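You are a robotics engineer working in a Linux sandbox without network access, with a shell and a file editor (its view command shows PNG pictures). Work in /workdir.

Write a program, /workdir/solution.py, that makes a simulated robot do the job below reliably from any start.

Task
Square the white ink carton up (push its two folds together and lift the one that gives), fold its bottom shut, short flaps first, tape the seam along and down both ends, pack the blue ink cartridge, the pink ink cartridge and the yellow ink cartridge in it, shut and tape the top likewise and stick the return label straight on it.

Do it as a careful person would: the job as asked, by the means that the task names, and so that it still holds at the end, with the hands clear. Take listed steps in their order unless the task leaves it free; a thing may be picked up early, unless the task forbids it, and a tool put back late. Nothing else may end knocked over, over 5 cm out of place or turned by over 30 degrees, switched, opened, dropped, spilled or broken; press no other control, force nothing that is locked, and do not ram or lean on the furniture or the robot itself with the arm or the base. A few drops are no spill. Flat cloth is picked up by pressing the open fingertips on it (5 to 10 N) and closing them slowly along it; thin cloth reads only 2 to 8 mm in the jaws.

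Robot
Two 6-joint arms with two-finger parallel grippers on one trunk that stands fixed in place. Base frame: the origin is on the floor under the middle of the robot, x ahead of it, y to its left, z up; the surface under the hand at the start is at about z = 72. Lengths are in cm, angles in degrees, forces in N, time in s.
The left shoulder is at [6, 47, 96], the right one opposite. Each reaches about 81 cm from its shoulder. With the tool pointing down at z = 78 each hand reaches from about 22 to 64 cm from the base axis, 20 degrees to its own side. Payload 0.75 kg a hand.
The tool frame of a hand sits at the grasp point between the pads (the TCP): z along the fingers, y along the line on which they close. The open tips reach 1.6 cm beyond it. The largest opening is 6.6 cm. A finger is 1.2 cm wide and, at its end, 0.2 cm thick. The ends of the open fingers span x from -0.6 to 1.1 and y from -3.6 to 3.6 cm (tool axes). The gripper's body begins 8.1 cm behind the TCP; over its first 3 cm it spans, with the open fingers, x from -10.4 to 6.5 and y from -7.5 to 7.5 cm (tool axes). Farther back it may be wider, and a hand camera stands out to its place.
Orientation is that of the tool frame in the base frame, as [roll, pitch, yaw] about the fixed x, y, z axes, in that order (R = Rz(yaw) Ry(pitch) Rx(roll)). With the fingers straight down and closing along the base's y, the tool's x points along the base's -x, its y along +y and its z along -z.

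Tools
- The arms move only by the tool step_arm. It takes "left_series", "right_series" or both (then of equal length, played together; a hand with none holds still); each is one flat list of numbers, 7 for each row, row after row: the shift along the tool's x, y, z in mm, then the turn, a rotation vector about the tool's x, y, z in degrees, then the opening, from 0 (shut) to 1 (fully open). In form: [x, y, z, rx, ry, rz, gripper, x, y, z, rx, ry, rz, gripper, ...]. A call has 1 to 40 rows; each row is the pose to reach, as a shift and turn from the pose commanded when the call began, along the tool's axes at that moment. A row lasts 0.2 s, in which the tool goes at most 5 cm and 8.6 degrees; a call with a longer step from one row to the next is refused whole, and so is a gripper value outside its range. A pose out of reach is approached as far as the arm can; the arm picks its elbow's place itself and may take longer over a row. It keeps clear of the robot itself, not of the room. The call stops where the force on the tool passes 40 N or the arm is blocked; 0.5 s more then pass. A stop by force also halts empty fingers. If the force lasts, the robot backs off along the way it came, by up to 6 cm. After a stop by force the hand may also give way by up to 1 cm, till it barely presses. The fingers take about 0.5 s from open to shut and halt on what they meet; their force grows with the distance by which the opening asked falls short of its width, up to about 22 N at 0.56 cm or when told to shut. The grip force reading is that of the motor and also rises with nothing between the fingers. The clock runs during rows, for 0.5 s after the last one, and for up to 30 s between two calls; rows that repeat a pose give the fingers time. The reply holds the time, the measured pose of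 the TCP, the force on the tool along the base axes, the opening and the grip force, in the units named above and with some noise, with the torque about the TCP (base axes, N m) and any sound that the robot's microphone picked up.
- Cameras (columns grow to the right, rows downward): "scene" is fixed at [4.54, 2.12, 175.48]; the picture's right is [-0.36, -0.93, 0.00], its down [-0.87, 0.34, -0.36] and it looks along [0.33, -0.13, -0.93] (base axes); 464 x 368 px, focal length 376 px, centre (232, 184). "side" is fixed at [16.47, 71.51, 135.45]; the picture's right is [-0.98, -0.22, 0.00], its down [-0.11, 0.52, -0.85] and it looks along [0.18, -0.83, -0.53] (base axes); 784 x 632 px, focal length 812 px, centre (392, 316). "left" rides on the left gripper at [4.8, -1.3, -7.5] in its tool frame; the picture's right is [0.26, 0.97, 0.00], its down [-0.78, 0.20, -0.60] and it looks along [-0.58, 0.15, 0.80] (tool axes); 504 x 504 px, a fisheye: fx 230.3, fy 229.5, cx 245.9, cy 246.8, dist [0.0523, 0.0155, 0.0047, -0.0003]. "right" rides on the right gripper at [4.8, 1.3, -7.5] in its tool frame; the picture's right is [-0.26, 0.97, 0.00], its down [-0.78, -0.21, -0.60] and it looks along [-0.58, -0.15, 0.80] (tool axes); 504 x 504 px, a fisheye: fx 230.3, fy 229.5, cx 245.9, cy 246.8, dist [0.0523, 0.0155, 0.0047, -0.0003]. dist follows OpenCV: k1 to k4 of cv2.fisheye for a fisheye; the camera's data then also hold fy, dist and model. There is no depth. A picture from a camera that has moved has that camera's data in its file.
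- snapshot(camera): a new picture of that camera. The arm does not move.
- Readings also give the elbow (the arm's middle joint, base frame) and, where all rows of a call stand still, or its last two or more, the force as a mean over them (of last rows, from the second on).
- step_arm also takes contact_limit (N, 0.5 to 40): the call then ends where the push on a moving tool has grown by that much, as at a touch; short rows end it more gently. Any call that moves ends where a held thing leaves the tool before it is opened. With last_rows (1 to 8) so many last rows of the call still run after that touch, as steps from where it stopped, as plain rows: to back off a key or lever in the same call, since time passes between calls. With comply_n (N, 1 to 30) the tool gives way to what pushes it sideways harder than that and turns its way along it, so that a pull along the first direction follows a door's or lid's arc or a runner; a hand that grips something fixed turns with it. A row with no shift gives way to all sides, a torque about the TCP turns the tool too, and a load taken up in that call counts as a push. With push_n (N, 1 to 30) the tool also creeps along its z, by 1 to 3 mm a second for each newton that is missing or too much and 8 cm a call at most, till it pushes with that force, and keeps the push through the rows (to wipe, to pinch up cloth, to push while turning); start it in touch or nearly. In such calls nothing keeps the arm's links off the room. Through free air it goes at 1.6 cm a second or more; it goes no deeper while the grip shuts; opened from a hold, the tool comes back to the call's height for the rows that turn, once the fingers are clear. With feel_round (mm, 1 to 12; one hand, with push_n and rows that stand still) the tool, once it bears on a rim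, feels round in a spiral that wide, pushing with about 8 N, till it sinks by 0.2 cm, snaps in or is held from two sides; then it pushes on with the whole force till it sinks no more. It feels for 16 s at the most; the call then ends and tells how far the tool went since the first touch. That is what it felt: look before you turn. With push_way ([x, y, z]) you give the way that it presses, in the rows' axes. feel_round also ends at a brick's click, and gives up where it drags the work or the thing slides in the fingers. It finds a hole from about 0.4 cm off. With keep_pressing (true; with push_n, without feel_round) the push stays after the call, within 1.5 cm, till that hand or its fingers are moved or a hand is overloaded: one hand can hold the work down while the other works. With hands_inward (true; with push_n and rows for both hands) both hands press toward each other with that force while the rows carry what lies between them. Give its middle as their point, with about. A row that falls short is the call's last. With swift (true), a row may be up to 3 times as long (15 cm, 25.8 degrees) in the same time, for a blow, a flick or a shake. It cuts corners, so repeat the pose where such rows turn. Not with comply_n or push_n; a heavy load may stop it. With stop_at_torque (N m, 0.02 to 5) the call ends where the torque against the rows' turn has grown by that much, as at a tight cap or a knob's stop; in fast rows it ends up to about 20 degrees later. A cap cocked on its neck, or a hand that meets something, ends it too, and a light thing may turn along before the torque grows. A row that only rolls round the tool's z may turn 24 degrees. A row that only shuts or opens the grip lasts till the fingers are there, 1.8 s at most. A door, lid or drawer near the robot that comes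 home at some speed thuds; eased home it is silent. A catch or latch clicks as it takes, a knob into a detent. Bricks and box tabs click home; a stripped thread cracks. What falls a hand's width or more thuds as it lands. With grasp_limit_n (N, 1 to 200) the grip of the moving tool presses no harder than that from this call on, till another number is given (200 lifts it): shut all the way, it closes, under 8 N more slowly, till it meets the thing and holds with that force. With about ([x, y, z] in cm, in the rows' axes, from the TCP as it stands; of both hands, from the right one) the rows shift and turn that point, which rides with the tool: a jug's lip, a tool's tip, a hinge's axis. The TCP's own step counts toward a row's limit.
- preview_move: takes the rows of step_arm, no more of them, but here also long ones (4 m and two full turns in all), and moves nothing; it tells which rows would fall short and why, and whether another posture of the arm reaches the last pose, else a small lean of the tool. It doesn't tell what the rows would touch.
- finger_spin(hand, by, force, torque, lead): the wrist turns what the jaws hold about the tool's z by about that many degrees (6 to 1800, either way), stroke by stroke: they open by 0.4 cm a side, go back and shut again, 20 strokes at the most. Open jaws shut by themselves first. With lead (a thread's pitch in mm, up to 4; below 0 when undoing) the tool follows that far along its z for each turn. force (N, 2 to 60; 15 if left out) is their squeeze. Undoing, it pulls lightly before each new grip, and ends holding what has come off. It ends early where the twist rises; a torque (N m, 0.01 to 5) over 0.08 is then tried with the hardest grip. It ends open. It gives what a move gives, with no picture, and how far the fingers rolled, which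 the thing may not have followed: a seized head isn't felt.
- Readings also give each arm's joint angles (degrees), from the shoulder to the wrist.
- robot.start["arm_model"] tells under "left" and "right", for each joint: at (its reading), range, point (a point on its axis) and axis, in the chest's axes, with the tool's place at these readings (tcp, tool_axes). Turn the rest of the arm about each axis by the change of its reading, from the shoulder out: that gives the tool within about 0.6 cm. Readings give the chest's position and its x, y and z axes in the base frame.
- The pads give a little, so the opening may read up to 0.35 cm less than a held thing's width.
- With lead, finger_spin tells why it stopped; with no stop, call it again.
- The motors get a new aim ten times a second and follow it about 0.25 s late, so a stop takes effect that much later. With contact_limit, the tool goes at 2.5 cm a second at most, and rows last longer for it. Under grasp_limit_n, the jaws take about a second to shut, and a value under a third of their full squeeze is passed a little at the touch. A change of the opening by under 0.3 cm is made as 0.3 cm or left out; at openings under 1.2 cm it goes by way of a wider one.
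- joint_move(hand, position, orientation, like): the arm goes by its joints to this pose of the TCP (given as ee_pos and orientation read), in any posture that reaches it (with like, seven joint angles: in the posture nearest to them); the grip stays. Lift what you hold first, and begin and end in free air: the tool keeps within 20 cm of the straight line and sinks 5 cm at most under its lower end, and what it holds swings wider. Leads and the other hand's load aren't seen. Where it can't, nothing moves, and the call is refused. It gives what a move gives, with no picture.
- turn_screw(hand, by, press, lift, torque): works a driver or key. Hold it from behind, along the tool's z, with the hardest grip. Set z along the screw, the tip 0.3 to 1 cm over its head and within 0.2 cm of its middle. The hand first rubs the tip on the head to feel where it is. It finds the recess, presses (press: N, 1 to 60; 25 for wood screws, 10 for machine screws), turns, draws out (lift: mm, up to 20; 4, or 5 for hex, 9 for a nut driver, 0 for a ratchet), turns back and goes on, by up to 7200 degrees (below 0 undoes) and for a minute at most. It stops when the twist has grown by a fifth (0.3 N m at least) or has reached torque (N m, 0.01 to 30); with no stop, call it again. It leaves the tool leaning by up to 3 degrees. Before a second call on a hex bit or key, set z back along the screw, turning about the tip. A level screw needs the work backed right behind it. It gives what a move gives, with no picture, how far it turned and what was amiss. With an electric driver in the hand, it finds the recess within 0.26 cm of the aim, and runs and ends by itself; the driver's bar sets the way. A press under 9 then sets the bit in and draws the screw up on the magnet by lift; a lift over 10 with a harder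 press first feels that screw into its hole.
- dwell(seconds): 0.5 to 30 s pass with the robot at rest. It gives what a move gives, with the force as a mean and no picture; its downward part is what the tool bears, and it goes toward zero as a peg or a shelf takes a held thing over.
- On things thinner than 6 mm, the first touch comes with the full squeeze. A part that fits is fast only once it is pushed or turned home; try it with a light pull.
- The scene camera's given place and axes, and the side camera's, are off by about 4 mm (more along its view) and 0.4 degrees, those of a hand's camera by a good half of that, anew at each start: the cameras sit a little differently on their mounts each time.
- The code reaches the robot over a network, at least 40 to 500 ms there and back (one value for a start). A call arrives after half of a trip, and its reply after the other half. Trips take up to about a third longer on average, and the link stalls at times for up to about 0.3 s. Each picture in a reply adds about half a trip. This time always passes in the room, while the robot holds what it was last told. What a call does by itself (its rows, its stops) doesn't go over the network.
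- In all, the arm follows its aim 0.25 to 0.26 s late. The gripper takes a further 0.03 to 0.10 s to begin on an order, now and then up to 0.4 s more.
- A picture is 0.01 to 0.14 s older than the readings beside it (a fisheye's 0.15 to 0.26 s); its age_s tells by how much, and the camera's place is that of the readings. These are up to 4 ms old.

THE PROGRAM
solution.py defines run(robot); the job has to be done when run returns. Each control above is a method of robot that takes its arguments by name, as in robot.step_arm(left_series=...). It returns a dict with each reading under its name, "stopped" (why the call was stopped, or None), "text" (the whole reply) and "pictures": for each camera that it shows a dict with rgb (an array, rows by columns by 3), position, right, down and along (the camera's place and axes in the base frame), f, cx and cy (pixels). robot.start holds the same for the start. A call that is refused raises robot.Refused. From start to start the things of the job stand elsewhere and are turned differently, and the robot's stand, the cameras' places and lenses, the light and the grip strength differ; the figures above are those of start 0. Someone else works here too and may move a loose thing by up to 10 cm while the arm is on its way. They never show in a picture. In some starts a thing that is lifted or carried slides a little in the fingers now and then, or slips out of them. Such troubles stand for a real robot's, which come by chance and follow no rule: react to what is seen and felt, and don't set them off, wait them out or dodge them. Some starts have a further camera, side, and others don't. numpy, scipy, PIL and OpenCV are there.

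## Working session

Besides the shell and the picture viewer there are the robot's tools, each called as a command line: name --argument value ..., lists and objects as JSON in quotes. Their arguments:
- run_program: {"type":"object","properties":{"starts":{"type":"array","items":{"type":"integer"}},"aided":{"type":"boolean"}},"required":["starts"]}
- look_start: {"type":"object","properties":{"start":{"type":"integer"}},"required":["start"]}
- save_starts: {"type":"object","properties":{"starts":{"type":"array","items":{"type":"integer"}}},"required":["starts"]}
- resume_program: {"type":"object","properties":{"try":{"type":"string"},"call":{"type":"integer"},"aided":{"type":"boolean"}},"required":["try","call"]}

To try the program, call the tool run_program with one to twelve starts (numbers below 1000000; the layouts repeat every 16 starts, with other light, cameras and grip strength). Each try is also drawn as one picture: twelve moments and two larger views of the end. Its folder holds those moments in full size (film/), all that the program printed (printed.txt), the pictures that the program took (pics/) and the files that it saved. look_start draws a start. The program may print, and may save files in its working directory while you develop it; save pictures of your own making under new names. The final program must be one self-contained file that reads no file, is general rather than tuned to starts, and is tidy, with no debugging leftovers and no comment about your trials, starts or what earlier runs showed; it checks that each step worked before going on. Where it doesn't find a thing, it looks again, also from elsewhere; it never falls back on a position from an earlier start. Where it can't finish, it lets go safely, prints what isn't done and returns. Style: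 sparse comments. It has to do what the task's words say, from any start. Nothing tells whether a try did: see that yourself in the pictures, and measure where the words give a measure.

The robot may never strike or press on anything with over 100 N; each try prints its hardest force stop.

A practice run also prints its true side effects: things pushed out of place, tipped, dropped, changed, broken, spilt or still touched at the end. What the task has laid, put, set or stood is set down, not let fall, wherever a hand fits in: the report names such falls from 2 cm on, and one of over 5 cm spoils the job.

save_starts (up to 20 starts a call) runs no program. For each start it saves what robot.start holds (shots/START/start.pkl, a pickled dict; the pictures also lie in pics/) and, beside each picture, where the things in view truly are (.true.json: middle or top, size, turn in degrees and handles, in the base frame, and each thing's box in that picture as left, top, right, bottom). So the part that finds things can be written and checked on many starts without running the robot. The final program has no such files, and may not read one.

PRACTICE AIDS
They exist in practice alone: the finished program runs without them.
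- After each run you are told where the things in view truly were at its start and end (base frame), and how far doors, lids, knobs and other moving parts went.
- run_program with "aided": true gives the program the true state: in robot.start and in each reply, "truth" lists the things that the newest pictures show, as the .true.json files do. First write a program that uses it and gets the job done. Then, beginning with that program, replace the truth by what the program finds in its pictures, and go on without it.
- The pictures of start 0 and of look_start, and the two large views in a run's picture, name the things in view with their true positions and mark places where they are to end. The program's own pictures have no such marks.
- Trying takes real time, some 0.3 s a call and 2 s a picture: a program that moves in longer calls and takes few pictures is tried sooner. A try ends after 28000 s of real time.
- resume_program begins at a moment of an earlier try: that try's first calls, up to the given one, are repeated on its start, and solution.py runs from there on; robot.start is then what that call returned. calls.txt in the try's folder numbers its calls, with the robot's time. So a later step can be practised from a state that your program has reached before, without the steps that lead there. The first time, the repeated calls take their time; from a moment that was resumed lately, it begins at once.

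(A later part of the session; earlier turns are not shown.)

```bash
cd /workdir; cat dev/rig.py
```

```text
NOTHING = np.zeros((0, 3))
SOFTNESS = np.array([0.33, 0.29, 0.16, 0.8, 0.5, 3])


def toward(azimuth, tilt, roll=0):
    """Fingers leaning from straight down toward an azimuth; at roll 0 the housing is on top."""
    return rot(Z, azimuth) @ rot(Y, -tilt) @ np.diag([-1., 1, -1]) @ rot(Z, roll)


def tip_pose(p, R, point=TIP):
    return pose(np.asarray(p, float) - R @ point, R)


def strain(hand, paths, near):
    """How badly an arm follows each of some paths of poses, and the joint angles to begin with."""
    Q, spare = postures(hand, paths)
    cost = (overrun(Q, 8) + 0.1 * overrun(Q, 30)).sum(-1).max(-1) / 3 + np.maximum(0, 25 - np.abs(Q[..., 4])).max(-1) / 15
    cost += (3 * np.maximum(0, 1.5 - spare) + 0.1 * np.maximum(0, 5 - spare)).max(-1)
    cost += 20 * (np.abs(np.diff(Q, axis=-2)) > 150).any((-1, -2)) + np.abs(Q[..., 0, :] - near).sum(-1) / 1000
    side = cost.argmin(0)
    return cost.min(0), np.where(side[..., None], Q[1, ..., 0, :], Q[0, ..., 0, :])


def best_joints(hand, path, near):
    """Joint angles for the first of some poses, in the posture that serves them all."""
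    path = path if isinstance(path, list) else [path]
    return strain(hand, np.array([blend(A, B, s) for A, B in zip(path, path[1:]) for s in (0, 0.25, 0.5, 0.75)] + path[-1:]), near)[1]


def choose(rig, options, make, boxes, opening=0, spared=4, dislike=None, margin=1.5, cargo=None):
    """The option whose paths of poses suit the arms best and leave the hands most room, and what it costs."""
    options = list(options)
    made = [make(*option) for option in options]
    paths = {hand: np.array([path[hand] for path in made]) for hand in made[0]}
    cost = sum(strain(hand, P, rig.arms[hand].aim)[0] for hand, P in paths.items())
    cost = cost + [dislike(*option) if dislike else 0 for option in options]
    skin = hull(opening, spared) if cargo is None else np.vstack([hull(opening, spared), cargo])
    best, least = 0, math.inf
    for batch in np.array_split(np.argsort(cost), math.ceil(len(cost) / 30)):
        if cost[batch[0]] >= least:
            break
        total = cost[batch]
        for P in paths.values():
            points = skin @ P[batch, :, :3, :3].swapaxes(-1, -2) + P[batch, :, None, :3, 3]
            room = np.array([clearance(points, box).min(-1) for box in boxes])
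            total = total + np.maximum(0, margin - room).max(0) + 3 * np.maximum(0, 0.4 - room).sum(0)
        if total.min() < least:
            best, least = batch[total.argmin()], total.min()
    explain(rig, make, options[best], least, made[best], boxes, skin)  #D
    return options[best], least


def overrun(q, margin=0):
    return np.maximum(0, np.maximum(LIMITS[:, 0] + margin - q, q - LIMITS[:, 1] + margin))


class Arm:
    def __init__(self, hand):
        self.hand = hand
        self.offset, self.bias = np.zeros(6), np.zeros(6)
        self.mount = np.eye(4)
        self.grip = 1.
        self.point, self.push = TIP, np.zeros(3)
        self.load_at, self.load = TIP, 0.
        self.cargo = NOTHING

    def read(self, reply):
        get = lambda key: reply[f'{self.hand}_{key}']
        self.reading = pose(get('ee_pos'), Rotation.from_euler('xyz', get('orientation'), degrees=True).as_matrix())
        self.angles = np.delete(get('joint angles'), 2) * MIRROR[self.hand]
        self.opening, self.force = get('opening'), np.array(get('force'))

    def restart(self):
        self.sent, self.aim, self.push = self.reading.copy(), self.q, np.zeros(3)

    @property
    def q(self):
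        return self.angles + self.offset

    @property
    def at(self):
        return chain(self.hand, self.q)[0] @ inverse(chain(self.hand, self.angles)[0]) @ self.reading

    @property
    def goal(self):
        return chain(self.hand, self.aim)[0]

    @property
    def tip(self):
        return apply(self.at, TIP)

    @property
    def lag(self):
        return apply(self.goal, TIP) - self.tip

    def boxes(self):
        tool, points, _ = chain(self.hand, self.q)
        links = [span([-4, -4, -3], [4, 4, 33], pose(a, aim(b - a, Y))) for a, b in zip(points[1:3], points[2:4])]
        return hand_boxes(tool) + links

    def command(self, q, sense, push):
        """The pose to ask for, so that the joints get to q against friction, droop, load and push."""
        T, points, axes = chain(self.hand, q)
        moments = np.cross(apply(T, self.point) - points, push) + np.cross(apply(T, self.load_at) - points, self.load * Z)
        give = SOFTNESS * (moments * axes).sum(1) / 100
        lever = np.linalg.norm((apply(T, [0, 0, -8]) - SHOULDER[self.hand])[:2]) / 30
        friction = np.array([0.15, 0.15 + 0.55 * lever, 0.39, 0.18, 0.25, 0.18])
        droop = np.array([-0.1, 0.85 - 0.8 * lever, -0.1, 0, 0, 0])
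        return chain(self.hand, q - self.offset + self.bias + droop + give + sense * friction)[0]


class Rig:
    def __init__(self, robot):
        self.robot = robot
        self.arms = {hand: Arm(hand) for hand in HANDS}
        self.left, self.right = self.arms.values()
        self.scene_fix = np.eye(4)
        self.things, self.held, self.doubted, self.home = {}, None, None, None
        self.sounds, self.count = [], collections.Counter()
        self.read(robot.start)
        for arm in self.arms.values():
            arm.restart()

    def read(self, reply):
        self.reply = reply
        self.sounds += re.findall(r'heard:(.*)', reply['text'])
        for arm in self.arms.values():
            arm.read(reply)
        return reply

    def plan(self, goals, speed, turn):
        """Joint rows through lists of goals: poses are reached in a line, joint angles by the joints."""
        rows = [{hand: self.arms[hand].aim for hand in goals}]
        for k in range(max(map(len, goals.values()))):
            first = rows[-1]
            ends = {hand: path[min(k, len(path) - 1)] for hand, path in goals.items()}
            starts = {hand: chain(hand, q)[0] for hand, q in first.items()}
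            done, stride = 0., 1.
            while done < 1 - 1e-9:
                stride = min(stride * 1.5, 1 - done)
                for _ in range(12):
                    row, load = {}, 0
                    for hand, end in ends.items():
                        last, s = rows[-1][hand], done + stride
                        if end.ndim == 1:
                            row[hand] = first[hand] + s * (end - first[hand])
                        else:
                            row[hand] = solve_joints(hand, blend(starts[hand], end, s), last)
                        shift, angle = gap(chain(hand, last)[0], chain(hand, row[hand])[0])
                        load = max(load, shift / speed, angle / turn, np.abs(row[hand] - last).max() / 13)
                    if load <= 1:
                        break
                    stride *= max(0.3, 0.97 / load)
                done += stride
                rows.append(row)
        return rows

    def go(self, speed=2.5, turn=6., hold=2, grip=None, ease=False, push=None, options=None, **goals):
        """Moves one hand or both; tells whether all of the way was gone. With ease the jaws move in step with it."""
        rows = self.plan({hand: g if isinstance(g, list) else [g] for hand, g in goals.items()}, speed, turn)
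        return self.follow(rows, hold, grip, ease, push, options)

    def follow(self, rows, hold=2, grip=None, ease=False, push=None, options=None):
        arms, moving = [self.arms[hand] for hand in rows[0]], len(rows) - 1
        changes = [(push or {}).get(arm.hand, arm.push) - arm.push for arm in arms]
        ramp = max(1, math.ceil(np.linalg.norm(changes, axis=1).max() / 4))
        rows += [rows[-1]] * (max(0, ramp - moving) + max(1, 2 * hold))
        senses, steps = np.zeros((len(arms), 6)), []
        for k, (last, row) in enumerate(zip(rows, rows[1:]), 1):
            senses = np.clip(senses + [(row[hand] - last[hand]) / 0.12 for hand in row], -1, 1) * (k < len(rows) - 1)
            steps.append([])
            for arm, sense, change in zip(arms, senses, changes):
                force = arm.push + change * min(1, k / ramp)
                opening = np.interp(k if ease else moving, [0, moving], [arm.grip, (grip or {}).get(arm.hand, arm.grip)])
                steps[-1].append((arm.command(row[arm.hand], sense, force), row[arm.hand], force, opening))
        return self.play(arms, steps, options or {})

    def play(self, arms, steps, options):
        """Sends steps of pose, joints, push and opening; goes on after stops that only tell of jaws losing touch."""
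        for _ in range(12):
            rows, last = [], [arm.sent for arm in arms]
            for step in steps:
                parts = 1 + int(np.max([np.divide(gap(T, end[0]), [4.8, 8.4]) for T, end in zip(last, step)]))
                rows += [[(blend(T, end[0], (i + 1) / parts), *end[1:]) for T, end in zip(last, step)] for i in range(parts)]
                last = [end[0] for end in step]
            series = {}
            for arm, column in zip(arms, zip(*rows[:40])):
                moves = [(inverse(arm.sent) @ T, opening) for T, _, _, opening in column]
                series[arm.hand + '_series'] = [round(float(v), 4) for D, opening in moves for v in (*D[:3, 3] * 10, *rotvec(D[:3, :3]), opening)]
            reply = self.read(self.robot.step_arm(**series, **options))
            short = re.search(r'out of reach.*?row (\d+)', reply['text'])
            slipped = re.search(r'stopped in row (\d+).*held thing left', reply['text'])
            done = int((slipped or short)[1]) if slipped or short else min(40, len(rows))
            for arm, reached in zip(arms, rows[done - 1]):
                arm.sent, arm.aim, arm.push, arm.grip = reached
                if reply['stopped']:
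                    arm.restart()
                elif np.abs(arm.q - arm.aim).max() > 25:
                    arm.aim = solve_joints(arm.hand, arm.goal, arm.q)
            if short or reply['stopped'] and not slipped:
                return False
            steps = rows[max(0, done - 2):] if slipped or reply['stopped'] else rows[done:]
            if not steps:
                return True
        return False

    def swing(self, grip=None, speed=3.5, **goals):
        """Goes by the joints, round what is in the way, to joint angles, a pose or the first of some poses."""
        ends = {hand: g if np.shape(g) == (6,) else best_joints(hand, g, self.arms[hand].aim) for hand, g in goals.items()}
        paths = {}
        for hand, end in ends.items():
            other = self.arms[HANDS[hand == 'left']]
            boxes = self.room()
            for q in (other.aim, ends.get(other.hand, other.aim)):
                boxes += hand_boxes(chain(other.hand, q)[0])
            paths[hand] = route(self.arms[hand], end, boxes)
        count = max(map(len, paths.values()))
        rows = self.plan({hand: path if len(path) == count else np.linspace(self.arms[hand].aim, path[0], count + 1)[1:] for hand, path in paths.items()}, speed, 7.5)
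        straight = lambda row: [hand for hand in row if abs(row[hand][4]) < 12]
        runs = [list(run) for _, run in itertools.groupby(rows, key=lambda row: bool(straight(row)))]
        for run, after in zip(runs, [*runs[1:], rows[-1:]]):
            if straight(run[0]):
                for hand in {hand for row in run for hand in straight(row)}:
                    self.cross(self.arms[hand], after[0][hand])
            elif not self.follow([{hand: self.arms[hand].aim for hand in paths}, *run], grip=grip):
                break
        if max(np.abs(self.arms[hand].q - end).max() for hand, end in ends.items()) > 12:
            raise Again('an arm did not get where it should')

    def cross(self, arm, q):
        """Near a straight wrist the arm can't follow poses, so it is led by its joints."""
        T = arm.command(q, 0, arm.push)
        try:
            self.read(self.robot.joint_move(hand=arm.hand, position=T[:3, 3].tolist(), like=np.insert((q - arm.offset) * MIRROR[arm.hand], 2, 0).tolist(),
                                            orientation=Rotation.from_matrix(T[:3, :3]).as_euler('xyz', degrees=True).tolist()))
            arm.sent, arm.aim = T, q
        except self.robot.Refused:
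            print('  !! refused')  #D
            self.go(**{arm.hand: q})

    def boxes(self, *but):
        return [thing.box() for name, thing in self.things.items() if name not in (*but, self.held)]

    def room(self, *but):
        return FURNITURE + self.boxes(*but)

    def wait(self, seconds):
        self.read(self.robot.dwell(seconds=seconds))

    def heard(self, sound):
        """How often a sound was heard since last asked."""
        count = sum(len(re.findall(r'\b' + sound, line)) for line in self.sounds)
        self.sounds = [line.replace(sound, '') for line in self.sounds]
        return count

    def jaws(self, wait=3, options=None, **openings):
        return self.go(hold=wait, grip=openings, options=options, **{hand: self.arms[hand].aim for hand in openings})

    def learn(self, *hands):
        """In free air: takes what the joints still lack as their bias."""
        for hand in hands:
            arm = self.arms[hand]
            if np.abs(arm.aim - arm.q).max() < 4:
                arm.bias, arm.aim = arm.bias + arm.aim - arm.q, arm.q

    def picture(self, camera):
        return self.placed(camera, self.robot.snapshot(camera=camera)['pictures'][camera])

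    def placed(self, name, picture):
        camera = Camera(picture)
        camera.name = name
        if name in HANDS:
            arm = self.arms[name]
            camera.angles = arm.angles
            camera.in_hand = inverse(chain(name, arm.angles)[0]) @ camera.T
            camera.T = chain(name, arm.q)[0] @ arm.mount @ camera.in_hand
        else:
            camera.T = camera.T @ self.scene_fix
        return camera


def hull(opening, spared=0):
    """Points on the surface of a hand, in its tool frame, save for so many cm of the fingertips."""
    points = [[0.35 + edge * (0.55 + 0.32 * back), side * (3.3 * opening + 0.2 + 0.38 * back), 1.6 - back]
              for back in np.arange(spared, 7.5, 1.2) for edge in (-1, 0, 1) for side in (-1, 1)]
    return np.vstack([points, *[box_points(box, 2.2) for box in HAND_PARTS]])


def clearance(points, box):
    frame, half = box
    outside = np.abs(apply(inverse(frame), points)) - half
    return (np.linalg.norm(np.maximum(outside, 0), axis=-1) + np.minimum(outside.max(-1), 0)).min(-1)


def span(low, high, frame=np.eye(4)):
    low, high = np.asarray(low, float), np.asarray(high, float)
    return frame @ pose((low + high) / 2), (high - low) / 2


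def box_points(box, step=4):
    frame, half = box
    grid = np.meshgrid(*[np.linspace(-h, h, 1 + math.ceil(2 * h / step)) for h in half])
    points = np.stack(grid, -1).reshape(-1, 3)
    return apply(frame, points[(np.abs(points) > half - 1e-6).any(1)])


FURNITURE = [span([-35, -70, 76.5], [15, 70, 83.5]), span([0, -150, 0], [150, 150, TABLE]), span([-35, -36, 83.5], [15, 36, 97])]
HAND_PARTS = [span([-2.7, -7.6, -10.2], [2, 7.6, -7.4]), span([-11, -2.2, -13.5], [-4, 2.2, -9]), span([4.3, -2.2, -10], [6.5, 2.2, -7]),
              span([-2, -2, -22], [2, 2, -12])]
HAND_BOXES = [span([-2, -4, -7], [2.5, 4, 1.6]), span([-11, -7.5, -14], [6.5, 7.5, -7]), span([-3, -3, -25], [3, 3, -14])]


def hand_boxes(T):
    return [(T @ frame, half) for frame, half in HAND_BOXES]


def bodies(hand, Q, points):
    """Where points of a hand, and its forearm, are at many sets of joint angles."""
    Q = np.atleast_2d(Q)
    turned = lambda axes, *angles: Rotation.from_euler(axes, np.column_stack(angles), degrees=True).as_matrix()
    elbow = SHOULDER[hand] + turned('ZY', Q[:, 0], Q[:, 1] + CRANK)[..., 2] * UPPER
    fore = turned('ZY', Q[:, 0], Q[:, 1] + Q[:, 2] - 90)
    tool = fore @ turned('XYX', *Q[:, 3:].T) @ TOOL_AT_ZERO
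    tcp = elbow + fore[..., 0] * FORE + tool[..., 2] * HAND
    sleeve = np.array([[x, y, z] for x in (12, 18, 24, 30) for y in (-2.5, 2.5) for z in (-2.5, 2.5)])
    return np.concatenate([points @ tool.transpose(0, 2, 1) + tcp[:, None], sleeve @ fore.transpose(0, 2, 1) + elbow[:, None]], 1)


def route(arm, end, boxes, margin=2.5):
    """Joint angles by way of which an arm gets to others with the most room."""
    start, points = arm.aim, np.vstack([hull(arm.grip)[::2], arm.cargo])
    room = lambda P: np.array([clearance(P, box) for box in boxes])
    rims = bodies(arm.hand, [start, end], points)
    at_rims = room(rims)

    def lack(path):
        Q = np.vstack([np.linspace(a, b, 2 + int(np.abs(b - a).max() / 5)) for a, b in zip([start, *path], path)])
        P = bodies(arm.hand, Q, points)
        away = np.linalg.norm(P[:, None] - rims, axis=-1).max(-1)
        needed = np.minimum(margin, (at_rims[:, None] - 0.3 + 0.1 * away).min(-1))
        return (needed - room(P)).max()

    random = np.random.default_rng(0)
    best, least = [end], lack([end])
    for reach in (8, 16, 28, 45):
        vias = start + (end - start) * random.uniform([0, 0.5], [0.5, 1], (50, 2))[..., None]
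        vias += reach * (random.normal(size=(50, 2, 6)) * [0.5, 0.4, 0.5, 0.3, 0.6, 0.3] + [0, -0.8, 0, 0, 0, 0])
        paths = [[*np.clip(via, LIMITS[:, 0] + 8, LIMITS[:, 1] - 8), end] for via in vias]
        for path in sorted(paths, key=lambda path: np.abs(np.diff([start, *path], axis=0)).max(1).sum()):
            if least <= 0:
                return best
            if (found := lack(path)) < least:
                best, least = path, found
    print('  !! no route', arm.hand, least)  #D
    return best
```

```bash
cd /workdir; cat dev/see.py dev/things.py
```

```text
def ramp(values, low, high):
    return np.clip((values - low) / (high - low), 0, 1).astype(np.float32)


def corners(box):
    frame, half = box
    return apply(frame, half * list(itertools.product((-1, 1), repeat=3)))


def disc(x, y, radius, *heights):
    return np.array([[x + radius * cos(a), y + radius * sin(a), z] for a in range(0, 360, 12) for z in heights])


def outline(camera, solids):
    """Points on the joint outline of convex solids, and points just ahead of them, as weights on all their corners."""
    points, total = np.vstack(solids), sum(map(len, solids))
    view = apply(inverse(camera.T), points)
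    flat, pixels = (1000 * view[:, :2] / view[:, 2:]).astype(np.float32), camera.project(points)
    firsts = np.cumsum([0, *map(len, solids)])
    hulls = [first + cv2.convexHull(flat[first:last], returnPoints=False).ravel() for first, last in zip(firsts, firsts[1:])]
    here, ahead = [], []
    for rim in hulls:
        for i, j in zip(rim, np.roll(rim, -1)):
            count = round(np.linalg.norm(pixels[i] - pixels[j]) / 2.5)
            a, b = np.eye(1, total, i)[0], np.eye(1, total, j)[0]
            for t in (np.arange(count) + 0.5) / max(count, 1):
                p = (a + t * (b - a)) @ view
                if all(other is rim or cv2.pointPolygonTest(flat[other], tuple(1000 * p[:2] / p[2]), True) < -1 for other in hulls):
                    here.append(a + t * (b - a))
                    ahead.append(a + (t + 0.01) * (b - a))
    return np.array(here), np.array(ahead)


def fit_outline(camera, likeness, solids, start, spread, searches=(6, 3, 2, 2)):
    """Adjusts the numbers that place some solids till these cover what is bright; gives also the share of outline found."""
    x = start = np.asarray(start, float)
    for search in searches:
        here, ahead = outline(camera, solids(x))
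        seen = lambda weights, x: camera.project(weights @ np.vstack(solids(x)))
        pixels = seen(here, x)
        normals = (seen(ahead, x) - pixels) @ [[0, -1], [1, 0]]
        normals /= np.linalg.norm(normals, axis=1, keepdims=True)
        steps = np.arange(-search - 1.5, search + 1.6, 0.25)
        across = (pixels[:, None] + steps[:, None] * normals[:, None]).astype(np.float32)
        profiles = cv2.remap(likeness, across[..., 0], across[..., 1], cv2.INTER_LINEAR, borderValue=math.nan)
        drops = np.nan_to_num(sum(profiles[:, k:k - 12] - profiles[:, 12 - k:len(steps) - k] for k in range(5)) / 5)
        best = (drops * (1 - 0.25 * (steps[6:-6] / search)**2)).argmax(1)
        weights = ramp(drops.max(1), 0.15, 0.5)
        targets = pixels + steps[6 + best, None] * normals
        errors = lambda x: ((seen(here, x) - targets) * normals).sum(1)
        x = least_squares(lambda x: np.r_[weights * errors(x), *[(x - start) / spread / 3] * 9], x, loss='cauchy', f_scale=search / 4, x_scale=spread, max_nfev=12).x
    return x, np.mean(weights * (np.abs(errors(x)) < 1.2))


def coolness(camera):
    """High for blue, zero for grey and low for wood and tape; unknown outside a fisheye's circle."""
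    r, g, b = cv2.split(blur(camera.rgb.astype(np.float32), 0.7))
    ratio = (b - r) / (b + r + 15)
    if camera.dist is not None:
        ratio[np.hypot(*(np.indices(r.shape) - camera.centre[::-1, None, None])) > camera.bent(1.09) * camera.focal[1]] = math.nan
    return ratio


def rounded(box, radius):
    frame, half = box
    return np.vstack([corners((frame, half - radius * (1 - unit(way)))) for way in itertools.product((0, 1), repeat=3) if any(way)])


ROLLER = 1.2
GUN_BLUE = [rounded(span([-29.4, 2.16, -1.4], [-16.35, 4.3, 1.5]), 0.4), disc(-10.54, 5.95, 3.67, 2.52)]
GUN_TAPE = np.vstack([disc(0, 0, ROLLER, -2.4, 2.4), disc(-10.54, 5.95, 5.35, -2.4, 2.4)])


def see_held_gun(rig):
    """The gun's frame, which lies in its roller, in the tool's; the handle turns, slides and twists between the pads."""
    camera, tool = rig.picture('right'), rig.right.at
    hold = lambda x: pose([0.35, x[1], 0.5], rot(Y, x[2]) @ rot(Z, x[3]) @ rot(X, x[4] + 180)) @ pose([-x[0], -3.25, 1.65])
    solids, likeness = lambda x: [apply(tool @ hold(x), part) for part in GUN_BLUE], coolness(camera)
    x, share = max((fit_outline(camera, likeness, solids, [-19.2, 0, droop, 0, -2.5], [0.5, 0.2, 10, 3, 1], (40, 25, 12, 6, 3, 2))
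                    for droop in (-44, -34, -20)), key=lambda fit: fit[1])
    rig.fitted = np.r_[x, share]
    return hold(x)


def see_roller(rig, hold):
    """By how much the roller, hovering over the carton, lies off its reckoned place, in the gun's frame."""
    camera, gun = rig.picture('scene'), rig.right.at @ hold
    near = np.hypot(*(np.indices(camera.rgb.shape[:2]) - camera.project(gun[:3, 3])[::-1, None, None])) < 20
    likeness = np.where(near, ramp(-coolness(camera), 0.08, 0.3), math.nan)
    x, share = fit_outline(camera, likeness, lambda x: [apply(gun, GUN_TAPE + [0, *x])], [0, 0], [1, 1], (7, 4, 2, 2))
    print('  roller seen', x, share)
    return np.array([0, *x])


HALF, CARD, FLAP, LENGTH = np.array([11.15, 7.68]), 0.35, 7.5, 12.55
RIM = {'down': 17.4, 'up': 9.95}
WORKING, FOLDING, CLEAR = np.array([[42., -9, 143], [40, -6.5, 128], [49.5, 6, 0]])
SPOT = WORKING[:2]
OTHER = {'left': 'right', 'right': 'left', 'short': 'long', 'long': 'short'}
FACING = {'left': np.eye(4), 'right': pose(R=rot(Z, 180))}
ORIENTATIONS = [(azimuth, tilt, roll) for azimuth in range(0, 360, 15) for tilt in (0, 13, 22, 31, 40, 50, 60)
                for roll in range(0, 360, 30) if tilt or not roll]
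KINDS, WIDTH = ('short', 'long'), {'short': HALF[1], 'long': HALF[0]}
CARTRIDGE, LABEL = np.array([1.5, 4.5, 2.6]), np.array([5.7, 3.8])
COLOURS = ('blue', 'pink', 'yellow')
CARTRIDGES = [colour + ' cartridge' for colour in COLOURS]


class Failed(Exception):
    pass


    """A step is to be begun anew."""


class Thing:
    """Something that stands or lies on the table, placed by x, y, yaw and perhaps further numbers."""
    height, spread, yaws, marks, view = TABLE, [3, 3, 8], range(0, 360, 15), 0, None

    def __init__(self, x, y, yaw):
        self.numbers, self.frame = np.array([x, y, yaw]), placed(x, y, self.height, yaw)

    def at(self, numbers):
        return type(self)(*numbers)

    def box(self):
        return self.frame @ self.body[0], self.body[1]

    def solids(self):
        return [corners(self.box())]

    def cover(self):
        return [self.box()]

    def seen(self, view):
        return view.pale

    def guesses(self):
        return [self.numbers]

    def found(self, rig, view, wide=False):
        """The thing as a view shows it, near this place or anywhere; None if it doesn't."""
        known = view.free(rig, [box for name in set(self.hiders) & set(rig.things) - {self.name, rig.held} for box in rig.things[name].cover()])
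        starts = [[*x[:2], yaw, *x[3:]] for x in self.guesses() for yaw in (self.yaws if wide else x[2] + np.array([0, -10, 10]))]
        seen = closed(self.seen(view) * known, view.pixels(self.marks / 2))
        area, quality, x = view.locate(seen, known, lambda x: self.at(x).solids(), starts, self.spread, 45 if wide else 12)
        thing = self.at(x)
        thing.view, thing.area = view, area
        thing.quality = rig.fitted = quality  #D
        return thing if quality > 0.5 else None


class Leaflet(Thing):
    name, yaws, hiders = 'leaflet', range(-30, 31, 15), ()
    body = span([0, -21.1, 0], [0.3, 21.1, 29.7], pose(R=rot(Y, 30)))


class Label(Thing):
    """The label on its feeder, x from its free end into the feeder."""
    name, height, yaws, marks, hiders = 'label', 79.5, range(-60, 61, 15), 2, ('leaflet', 'carton')
    body = span([-5.7, -6, -7.5], [8.6, 6, 0])

    def at(self, numbers):
        return Label(*numbers[:2], wrap(numbers[2], 180))

    def solids(self):
        return [corners(span([*-LABEL, 0], [*LABEL, 0], self.frame))]

    def seen(self, view):
        return view.pale * ramp(view.bright, 0.55, 0.85)


class Gun(Thing):
    """The lying tape gun; its frame is in the roller, x away from the handle."""
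    name, height, hiders = 'gun', 74.9, ('leaflet', 'carton')
    body = span([-29.5, -1.2, -2.9], [1.2, 11.3, 2.9])

    def solids(self):
        return [apply(self.frame, part) for part in GUN_BLUE]

    def cover(self):
        return [span([-29.4, 2, -1.5], [-15, 8, 1.5], self.frame), span([-15.5, 1, -2.6], [-5.5, 11, 2.6], self.frame), span([-6, -1, -2.6], [1, 4, 2.6], self.frame)]

    def seen(self, view):
        return view.tints['blue']


class Cartridge(Thing):
    height, yaws, marks, body = TABLE + CARTRIDGE[2], range(0, 180, 20), 0.8, span(-CARTRIDGE, CARTRIDGE)
    hiders = ('leaflet', 'label', 'carton', 'gun', *CARTRIDGES)

    def __init__(self, colour, *numbers):
        super().__init__(*numbers)
        self.colour, self.name = colour, colour + ' cartridge'

    def at(self, numbers):
        return Cartridge(self.colour, *numbers)

    def seen(self, view):
        own = view.tints[self.colour]
        rest = np.maximum(view.pale, ramp(-view.bright, -0.36, -0.26)) * (1 + own - sum(view.tints.values()))
        return np.maximum(own, rest * grown(blur(own, 1) > 0.4, view.pixels(3)))


class Flat(Thing):
    """The lying carton: its frame is under the middle of the wall that stays on the table, x along the folds."""
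    name, spread, yaws, hiders = 'carton', [3, 3, 8, 12], range(-45, 46, 9), ('leaflet', 'label', 'gun', *CARTRIDGES)

    def __init__(self, x, y, yaw, skew=2.):
        super().__init__(x, y, yaw)
        self.numbers, self.skew = np.array([x, y, yaw, skew]), abs(skew)

    def rise(self, skew=None):
        return np.array([0, -15 * cos(skew or self.skew), 0.35 + 15 * sin(skew or self.skew)])

    def box(self):
        return span([-LENGTH, self.rise()[1] - 11.2, 0], [LENGTH, 11.2, self.rise()[2] + CARD], self.frame)

    def solids(self):
        wall = corners(span([-LENGTH, -11.1, 0], [LENGTH, 11.1, CARD]))
        return [apply(self.frame, np.vstack([wall, wall + self.rise()]))]

    def guesses(self):
        return [[*self.numbers[:3], skew] for skew in (self.skew, 2, 35)]


class Carton(Thing):
    """The standing carton: its frame lies level with the short flaps' hinges, x toward the left hand's end."""
    name, yaws, hiders = 'carton', range(10, 190, 6), Flat.hiders

    def __init__(self, way, x, y, yaw, skew=90., *angles):
        self.way, self.middle, self.yaw, self.skew = way, np.array([x, y]), wrap(yaw - 100, 180) + 100, skew
        self.frame = placed(x, y, TABLE + RIM[way], self.yaw)
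        self.bent = dict(zip(itertools.product(HANDS, KINDS), angles or [0] * 4))

    @property
    def numbers(self):
        return np.array([*self.middle, self.yaw, self.skew, *self.bent.values()])

    @property
    def spread(self):
        return [3, 3, 8, 10 if self.way == 'down' else 3, *[0.05 if angle > 89 or abs(angle) < 1 else 12 for angle in self.bent.values()]]

    @property
    def marks(self):
        return 10 * (min(self.bent.values()) > 89)

    def at(self, numbers):
        return Carton(self.way, *numbers, *self.numbers[len(numbers):])

    def bend(self, **angles):
        self.bent.update({(hand, kind): angle for hand in HANDS for kind, angle in angles.items()})

    def hinge(self, hand, kind):
        """A flap's frame: x out of the carton, y along the hinge."""
        if kind == 'short':
            return self.frame @ FACING[hand] @ placed(HALF[0], 0, 0, self.skew - 90)
        side = -1 if self.yaw > 90 else 1
        return self.frame @ FACING[hand] @ placed(side * HALF[1] * cos(self.skew), side * HALF[1] * sin(self.skew), 0.4, side * 90)

    def flaps(self, *kinds):
        return [span([-CARD / 2, -WIDTH[kind], 0], [CARD / 2, WIDTH[kind], FLAP], self.hinge(hand, kind) @ pose(R=rot(Y, -angle)))
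                for (hand, kind), angle in self.bent.items() if kind in kinds]

    def walls(self):
        return [span([-CARD / 2, -WIDTH[kind], -RIM[self.way]], [CARD / 2, WIDTH[kind], 0], self.hinge(hand, kind)) for hand, kind in self.bent]

    def cover(self):
        return self.walls() + self.flaps(*KINDS)

    def solids(self):
        parts = [corners(box) for box in self.cover()]
        return parts + [np.vstack(parts[:4])] * (self.way == 'up')

    def box(self, flaps=True):
        out = 0.3 + flaps * FLAP * sin(-min(0, *self.bent.values()))
        above = flaps * (1 + FLAP * cos(min(90, *map(abs, self.bent.values()))))
        half = HALF * [1, sin(self.skew)] + [HALF[1] * abs(cos(self.skew)) + out, out]
        return span([*-half, -RIM[self.way]], [*half, above], self.frame)

    def beyond(self, hand, kind):
        """The other hand's half of the room."""
        return span([-40, -40, -20], [-WIDTH[OTHER[kind]] - 0.7, 40, 40], self.hinge(hand, kind))

    def guesses(self):
        return [self.numbers + np.eye(8)[3] * self.spread[3] * more for more in (0, -1, 1, -2, 2)]


LOOKOUTS = [np.array([waist, -8, 92, 0, 88, roll]) for waist, roll in ((20, 0), (45, 90), (0, -90))]


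def views(rig):
    """Views of the table: with the arms out of the way, then from the hands."""
    rig.swing(**PARKED)
    yield View(rig.picture('scene'))
    for angles in LOOKOUTS:
        rig.swing(**{hand: angles * MIRROR[hand] for hand in HANDS})
        yield from (View(rig.picture(hand)) for hand in HANDS)


def find(rig, *guesses):
    """Looks for a thing, which may be as any of the guesses has it, and notes where the others are now."""
    name = guesses[0].name
    rig.things[name] = guesses[0]
    for view in views(rig):
        for wide in (False, True):
            if fits := [thing for guess in guesses if (thing := guess.found(rig, view, wide))]:
                rig.things[name] = thing = max(fits, key=lambda thing: thing.area)
                for other in rig.things.values() if view.camera.name == 'scene' else ():
                    rig.things[other.name] = other is not thing and other.found(rig, view) or other
                report(rig, 'find', thing, guesses[0], wide)  #D
                return thing
            print('  !! not found', name, view.camera.name, wide, rig.fitted)  #D
    raise Failed(f'the {name} is not to be seen')


def apart(a, b):
    return np.linalg.norm(a.numbers[:2] - b.numbers[:2]) > 1.3 or abs(wrap(a.numbers[2] - b.numbers[2], 180)) > 8


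def confirm(rig, thing, camera='scene'):
    """Makes sure that a thing was not moved while the hands were on their way."""
    doubted, rig.doubted = rig.doubted, None
    if not doubted or doubted.name != thing.name or apart(doubted, thing):
        seen = thing.found(rig, View(rig.picture(camera)))
        report(rig, 'confirm', seen, thing, camera)  #D
        if not seen or apart(seen, thing):
            rig.doubted, rig.things[thing.name] = thing, seen or thing
            raise Again(f'the {thing.name} has moved')


def approach(rig, thing, opening, camera='scene', **paths):
    rig.swing(**paths, grip={hand: opening for hand in paths})
    rig.learn(*paths)
    confirm(rig, thing, camera)


def survey(rig):
    if not (calibrate(rig) or calibrate(rig)):
        raise Failed('the arms and cameras do not agree')
    view = next(views(rig))
    rig.table, middle = see_table(view), (45, 0, 0)
    for guess in (Leaflet(95, 0, 0), Flat(*middle), Label(50, 30, 0), Gun(60, -40, 0), *[Cartridge(colour, 45, -25, 0) for colour in COLOURS]):
        rig.things[guess.name] = guess.found(rig, view, wide=True) or find(rig, guess)
        report(rig, 'survey', rig.things[guess.name], guess, '')  #D
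    return True
```

```bash
cd /workdir; cat dev/dbg.py dev/e49.py dev/e51.py dev/go.sh dev/env.py; cat dev/truth.py dev/explain.py
```

```text
import pickle, builtins, os, time
T0 = time.time()
np.set_printoptions(precision=2, suppress=True, linewidth=200)
_out = open('out.txt', 'w')
def print(*a, **k):
    builtins.print(*a, **k, file=_out, flush=True)
_Rig = Rig
class Rig(_Rig):
    calls = -1
    ignore = ()
    has_side = False
    quiet = False
    last_truth = {}
    def read(self, r):
        self.calls += 1
        with open('replies.txt', 'a') as f: f.write('#%d\n' % self.calls + r['text'] + '\n\n')
        extra = [l[:170] for l in r['text'].split('\n') if l and not re.match(r'(left|right)_|chest|stops so far|time_s|(left|right) joints allow|picture|heard: (rip|snap)', l)]
        if extra and self.calls: print('  !!', self.calls, extra)
        return super().read(r)
    def plan(self, goals, speed, turn):
        rows = super().plan(goals, speed, turn)
        for h in goals:
            Q = np.array([r[h] for r in rows])
            if overrun(Q).any(): print('  !! limits', h, Q.min(0), Q.max(0))
            P = np.array([apply(chain(h, q)[0], hull(self.arms[h].grip)) for q in Q])
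            boxes = {'platform': (pose([-10, 0, 80]), np.array([25, 70, 3.5]))}
            c = clearance(P, boxes['platform'])
            if c.min() < 0.3: print('  !! near platform', h, '%.1f' % c.min())
        return rows
    def snap(self, cam, tag):
        r = self.robot.snapshot(camera=cam)
        p = r['pictures'][cam]
        self.calls += 1
        self.last_truth = r
        pickle.dump(dict(cam=self.placed(cam, p).__dict__, pic=p, at={h: a.at for h, a in self.arms.items()}, q={h: a.q for h, a in self.arms.items()}, truth=r.get('truth')), open(f'{tag}_{cam}.pkl', 'wb'))
        cv2.imwrite(f'{tag}_{cam}.png', p['rgb'][..., ::-1])
        return r
    def picture(self, cam):
        return self.placed(cam, self.snap(cam, 'p%03d' % (self.calls + 1))['pictures'][cam])
    def save(self, tag):
        more = {k: v for k, v in self.__dict__.items() if k not in ('robot', 'arms', 'left', 'right', 'reply', 'last_truth', 'things', 'home', 'doubted')}
        pack = lambda t: t and (type(t).__name__, {k: v for k, v in t.__dict__.items() if k != 'view'})
        pickle.dump(dict(arms={h: dict(a.__dict__) for h, a in self.arms.items()}, more=more, things={n: pack(t) for n, t in self.things.items()},
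                         home=pack(self.home), doubted=pack(self.doubted)), open(f'ck_{self.calls}.pkl', 'wb'))
        print('ck', tag, self.calls, 't', round(self.reply['time_s']), 'real', round(time.time() - T0))
    def load(self, path):
        d = pickle.load(open('/workdir/runs/' + path, 'rb'))
        for h, a in self.arms.items():
            for k in set(d['arms'][h]) - {'reading', 'angles', 'opening', 'force'}: setattr(a, k, d['arms'][h][k])
        self.__dict__.update(d['more'])
        def unpack(p):
            if p:
                t = object.__new__(globals()[p[0]]); t.__dict__.update(p[1]); return t
        self.things = {n: unpack(p) for n, p in d['things'].items()}
        self.home, self.doubted = unpack(d['home']), unpack(d['doubted'])
        return self
SHORT = {'left wall': 'LW', 'right wall': 'RW', 'back wall': 'BW', 'left bottom flap': 'lb', 'right bottom flap': 'rb', 'front bottom flap': 'fb', 'back bottom flap': 'bb', 'left top flap': 'lt', 'right top flap': 'rt', 'front top flap': 'ft', 'back top flap': 'bt'}
def state(r):
    s = ''
    for t in sorted(r.get('truth') or [], key=lambda t: t['name']):
        n = t['name'].replace('white ink carton', '').strip()
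        if n in SHORT and round(t['now']) and n not in ('back wall', 'right wall'): s += ' %s=%d' % (SHORT[n], round(t['now']))
        elif n == '': s += ' C=%s/%d/%d' % (t['centre'], t['yaw'], t['tilt'])
    return s
def rep(rig, tag, cam=None, hands=HANDS, frame=np.eye(4)):
    r = rig.reply
    for c in (cam or '').split(): r = rig.snap(c, tag)
    f = lambda v, n=1: ','.join('%.*f' % (n, x) for x in v)
    print(tag, *['%s %s lag %s F %s |' % (h[0], f(apply(inverse(frame), rig.arms[h].tip)), f(rig.arms[h].lag @ frame[:3, :3]), f(rig.arms[h].force, 0)) for h in hands], state(r))
def thing(r, name):
    for t in r['truth']:
        if t['name'] == name: return t
def gun_in_tool(rig, r):
    t = thing(r, 'blue tape gun')
    c, h = apply(inverse(rig.right.at), [t['centre'], t['handles'][0]])
    side = np.sign(c[1] - h[1])
    d = c - h
    u = unit([d[0], 0, d[2]])
    v = side * Y
    R = np.column_stack([u, v, np.cross(u, v)])
    a = math.degrees(math.atan2(d @ v, d @ u) - math.atan2(1.75, 9.35))
    R = R @ rot(Z, a)
    return pose(c - R @ [-13.75, 5.1, 0], R)
def trace(rig, tag, cam='scene'):
    if rig.quiet: cam = ''
    cam = ' '.join(c for c in cam.split() if c != 'side' or rig.has_side)
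    rep(rig, '%03d%s' % (rig.calls, tag.replace(' ', '')), cam)
def report(rig, what, thing, guess, how):
    if thing is None: return print('  !!', what, guess.name, 'not seen %.2f' % rig.fitted)
    print(what, 'q%.2f' % thing.quality, compare(rig.last_truth.get('truth'), thing), '| off', ','.join('%.1f' % v for v in thing.numbers[:3] - guess.numbers[:3]), how or '')
def run_steps(rig, first=0, last=99):
    if not first: rig.has_side = 'side' in rig.robot.start['pictures']
    for k, (name, step, rounds) in enumerate(STEPS):
        if first <= k <= last:
            print('####', k, name)
            rig.step = k
            try: persist(rig, step, rounds)
            except Failed as why: return print('FAILED', why)
            rig.save('after %d' % k)
def seam_report(seam, goal, push, gun):
    rig = seam.rig
    r = rig.last_truth
    angles = lambda G: '%3.0f %4.1f' % (math.degrees(math.atan2(-G[0, 0], -G[2, 0])), math.degrees(math.asin(G[1, 0])))
    f = lambda v: ','.join('%.1f' % x for x in v)
    line = '  %s p%s seen %s %s' % (f(goal), list(map(int, push)), f(gun[:3, 3]), angles(gun))
    if r.get('truth') and thing(r, 'blue tape gun'):
        G = inverse(seam.frame) @ rig.right.at @ gun_in_tool(rig, r) @ pose([.4, .05, 0])
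        line += ' true %s %s' % (f(G[:3, 3]), angles(G))
    print(line, 'lead', f(seam.lead), 'dr %.0f' % rig.fitted[2], ''.join(rig.sounds).replace(',', '').split())
def run(robot):
    import glob
    t = robot.start['time_s']
    cks = {182: '074_start0/ck_77.pkl', 178: '074_start9/ck_77.pkl', 196: '074_start4/ck_82.pkl'}
    rig = Rig(robot).load(cks[min(cks, key=lambda k: abs(k - t))])
    STEPS[1] = (*STEPS[1][:2], 3)
    STEPS[2] = (*STEPS[2][:2], 5)
    run_steps(rig, 1, 2)
def run(robot):
    for k, n in ((1, 8), (2, 6), (3, 4), (4, 3), (5, 9), (6, 4), (7, 4), (8, 3)):
        STEPS[k] = (*STEPS[k][:2], n)
    run_steps(Rig(robot), 0, 8)
#!/bin/bash
cd /workdir; cat dev/lib.py dev/rig.py dev/calib.py dev/see.py dev/find.py dev/things.py dev/job.py dev/dbg.py dev/explain.py dev/truth.py "$@" > solution.py; python3 -m py_compile solution.py
import sys, glob, pickle, json, os, time
os.chdir('/workdir')
for _f in ('lib', 'rig', 'calib', 'see', 'find', 'things', 'explain'):
    if os.path.exists(f'dev/{_f}.py'): exec(open(f'dev/{_f}.py').read())
np.set_printoptions(precision=2, suppress=True, linewidth=200)
def loadpic(f):
    d = pickle.load(open(f, 'rb'))
    c = Camera(d['pic']); c.__dict__.update(d['cam'])
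    return c, d
def thing(d, name):
    return next((t for t in d['truth'] or [] if t['name'] == name), None)
def true_hold(d):
    t = thing(d, 'blue tape gun')
    if not t: return None
    c, h = apply(inverse(d['at']['right']), [t['centre'], t['handles'][0]])
    v = np.sign(c[1] - h[1]) * Y
    d = c - h
    u = unit([d[0], 0, d[2]])
    R = np.column_stack([u, v, np.cross(u, v)])
    R = R @ rot(Z, math.degrees(math.atan2(d @ v, d @ u) - math.atan2(1.75, 9.35)))
    return pose(c - R @ [-14.15, 5.05, 0], R)
def ring(c, r, w, n=24):
    return np.array([[c[0] + r * cos(a), c[1] + r * sin(a), w] for a in np.linspace(0, 360, n, endpoint=False)])
def draw(im, cam, P, col=(0, 0, 255), s=1):
    for p in cam.project(P): cv2.circle(im, (int((p[0] + .5) * s * 8 - 4), int((p[1] + .5) * s * 8 - 4)), 8, col, -1, cv2.LINE_AA, 3)
def edges(box, n=20):
    F, h = box
    P = []
    for a in range(3):
        for s in itertools.product((-1, 1), repeat=2):
            for t in np.linspace(-1, 1, n): P.append(np.insert(np.array(s, float), a, t) * h)
    return apply(F, P)
def sheet(ims, cols, out='/tmp/a.png'):
    ims = list(ims) + [ims[0] * 0] * (-len(ims) % cols)
    cv2.imwrite(out, np.vstack([np.hstack(ims[i:i + cols]) for i in range(0, len(ims), cols)]))
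class Fake:
    def __init__(s, q):
        s.arms = {h: Arm(h) for h in HANDS}
        for h, a in s.arms.items(): a.angles = np.array(q[h]); a.aim = a.angles
        s.things = {}; s.held = None
def shot(n):
    st = pickle.load(open(f'shots/{n}/start.pkl', 'rb'))
    T = {}
    for f in glob.glob(f'shots/{n}/pics/000_*.true.json'):
        for t in json.load(open(f))['things']: T[t['name']] = t
    return Camera(st['pictures']['scene']), dict(truth=list(T.values()), q={h: np.delete(st[h + '_joint angles'], 2) * MIRROR[h] for h in HANDS})
def outlines(im, cam, solids, col=(0, 0, 255), s=1):
    for p in solids: cv2.polylines(im, [cv2.convexHull(np.int32(((cam.project(p) + .5) * s - .5) * 8))], True, col, 1, cv2.LINE_AA, 3)
exec(open('dev/job.py').read()); exec(open('dev/truth.py').read())
def offline(path, q=None):
    d = pickle.load(open('/workdir/runs/' + path, 'rb'))
    rig = object.__new__(Rig)
    rig.arms = {h: Arm(h) for h in HANDS}; rig.left, rig.right = rig.arms.values()
    for h, a in rig.arms.items(): a.__dict__.update(d['arms'][h])
    rig.__dict__.update(d['more'])
    def unpack(p):
        if p:
            t = object.__new__(globals()[p[0]]); t.__dict__.update(p[1]); return t
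    rig.things = {n: unpack(p) for n, p in d['things'].items()}
    rig.home, rig.doubted = unpack(d['home']), unpack(d['doubted'])
    return rig
class Stop(Exception): pass
def dry(rig, step, *a):
    """Runs a step's planning only."""
    def stop(*a, **k): raise Stop
    rig.swing = stop
    try: step(rig, *a)
    except Stop: pass
def perfect(rig, hold=None):
    """Lets the arms follow at once and the looks agree, for planning whole steps."""
    def follow(rows, hold=2, grip=None, ease=False, push=None, options=None):
        for h, q in rows[-1].items():
            a = rig.arms[h]
            Q = np.array([r[h] for r in rows])
            if overrun(Q).any(): print('  !! limits', h, Q.min(0), Q.max(0))
            a.aim, a.angles = q, q - a.offset
            a.reading = chain(h, a.angles)[0]
            a.grip = (grip or {}).get(h, a.grip)
        rig.rows += len(rows) + 2 * hold
        return True
    def cross(arm, q):
        print('  cross', arm.hand); follow([{arm.hand: q}])
    rig.follow, rig.cross, rig.wait, rig.save, rig.rows = follow, cross, lambda s: None, lambda t: None, 0
    g = globals()
    g['confirm'] = g['trace'] = g['check_hold'] = g['seam_report'] = lambda *a, **k: None
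    follow([dict(PARKED)])
    return rig

def true_numbers(truth, thing):
    T = {t['name']: t for t in truth or []}
    c = {n.replace('white ink carton', '').strip(): t for n, t in T.items() if 'carton' in n}
    if isinstance(thing, Cartridge):
        t = T.get(thing.colour + ' ink cartridge')
        return t and [*t['centre'][:2], thing.numbers[2] + wrap(t['yaw'] - thing.numbers[2], 180)]
    if isinstance(thing, Gun):
        t = T.get('blue tape gun')
        return t and [*(placed(*t['centre'], t['yaw']) @ pose([14.15, -5.05, 0]))[:2, 3], thing.numbers[2] + wrap(t['yaw'] - thing.numbers[2])]
    if isinstance(thing, Label):
        t = T.get('return label')
        return t and [*t['centre'][:2], wrap(t['yaw'] + 90)]
    if isinstance(thing, Flat) and 'left wall' in c:
        th, yaw = c['left wall']['now'], heading(-np.array(c['left wall']['axis']))
        return [*(np.array(c['left wall']['centre']) - rot(Z, yaw) @ [0, 11 - 7.5 * cos(th), 0])[:2], yaw, th]
    if isinstance(thing, Carton) and '' in c:
        t = c['']
        th = next((c[k]['now'] for k in ('left wall', 'right wall') if k in c), None) or (180 - c['back wall']['now'] if 'back wall' in c else 90)
        sign = 1 if thing.way == 'down' else -1
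        mid = np.array([*t['centre'][:2], 0]) - 7.68 * rot(Z, t['yaw'] + 180) @ [cos(th), sign * sin(th), 0]
        x = [*mid[:2], thing.yaw + wrap(t['yaw'] - thing.yaw, 180), th if sign > 0 else 180 - th]
        for key in thing.bent:
            flaps = [f for n, f in c.items() if ('bottom' if sign > 0 else 'top') + ' flap' in n and np.linalg.norm(np.array(f['pivot']) - thing.hinge(*key)[:3, 3]) < 4]
            x.append(flaps[0]['now'] if flaps else math.nan)
        return x
def compare(truth, thing):
    x = true_numbers(truth, thing)
    f = lambda v: ','.join('%.1f' % a if k < 4 else '%.0f' % a for k, a in enumerate(v))
    return '%s %s' % (thing.name[:6], f(thing.numbers)) + (' err ' + f(thing.numbers - x) if x else '')

def explain(rig, make, option, least, made, boxes, skin):
    line = '  choose %s %s %.1f' % (make.__qualname__.split('.')[0], np.round(option, 1), least)
    if least > globals().get('LOUD', 2.5):
        names = {str(b[0]): n for n, b in [*[(n, t.box()) for n, t in rig.things.items()], ('platform', FURNITURE[0]), ('table', FURNITURE[1]), ('chest', FURNITURE[2])]}
        for hand, P in made.items():
            P = np.array(P)
            cost, q = strain(hand, P, rig.arms[hand].aim)
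            Q, spare = postures(hand, P)
            Q = min(Q, key=lambda Q: np.abs(Q[0] - q).sum())
            line += ' | %s strain %.1f' % (hand[0], cost)
            if cost > 1.2: line += ' q %s..%s spare %.1f' % (Q.min(0).round(), Q.max(0).round(), spare.min())
            for k, box in enumerate(boxes):
                c = clearance(skin @ P[:, :3, :3].swapaxes(-1, -2) + P[:, None, :3, 3], box)
                if c.min() < (0.6 if least > 2.5 else 1.5): line += ' %s@%d %.1f' % (names.get(str(box[0]), k), c.argmin(), c.min())
    print(line)
```

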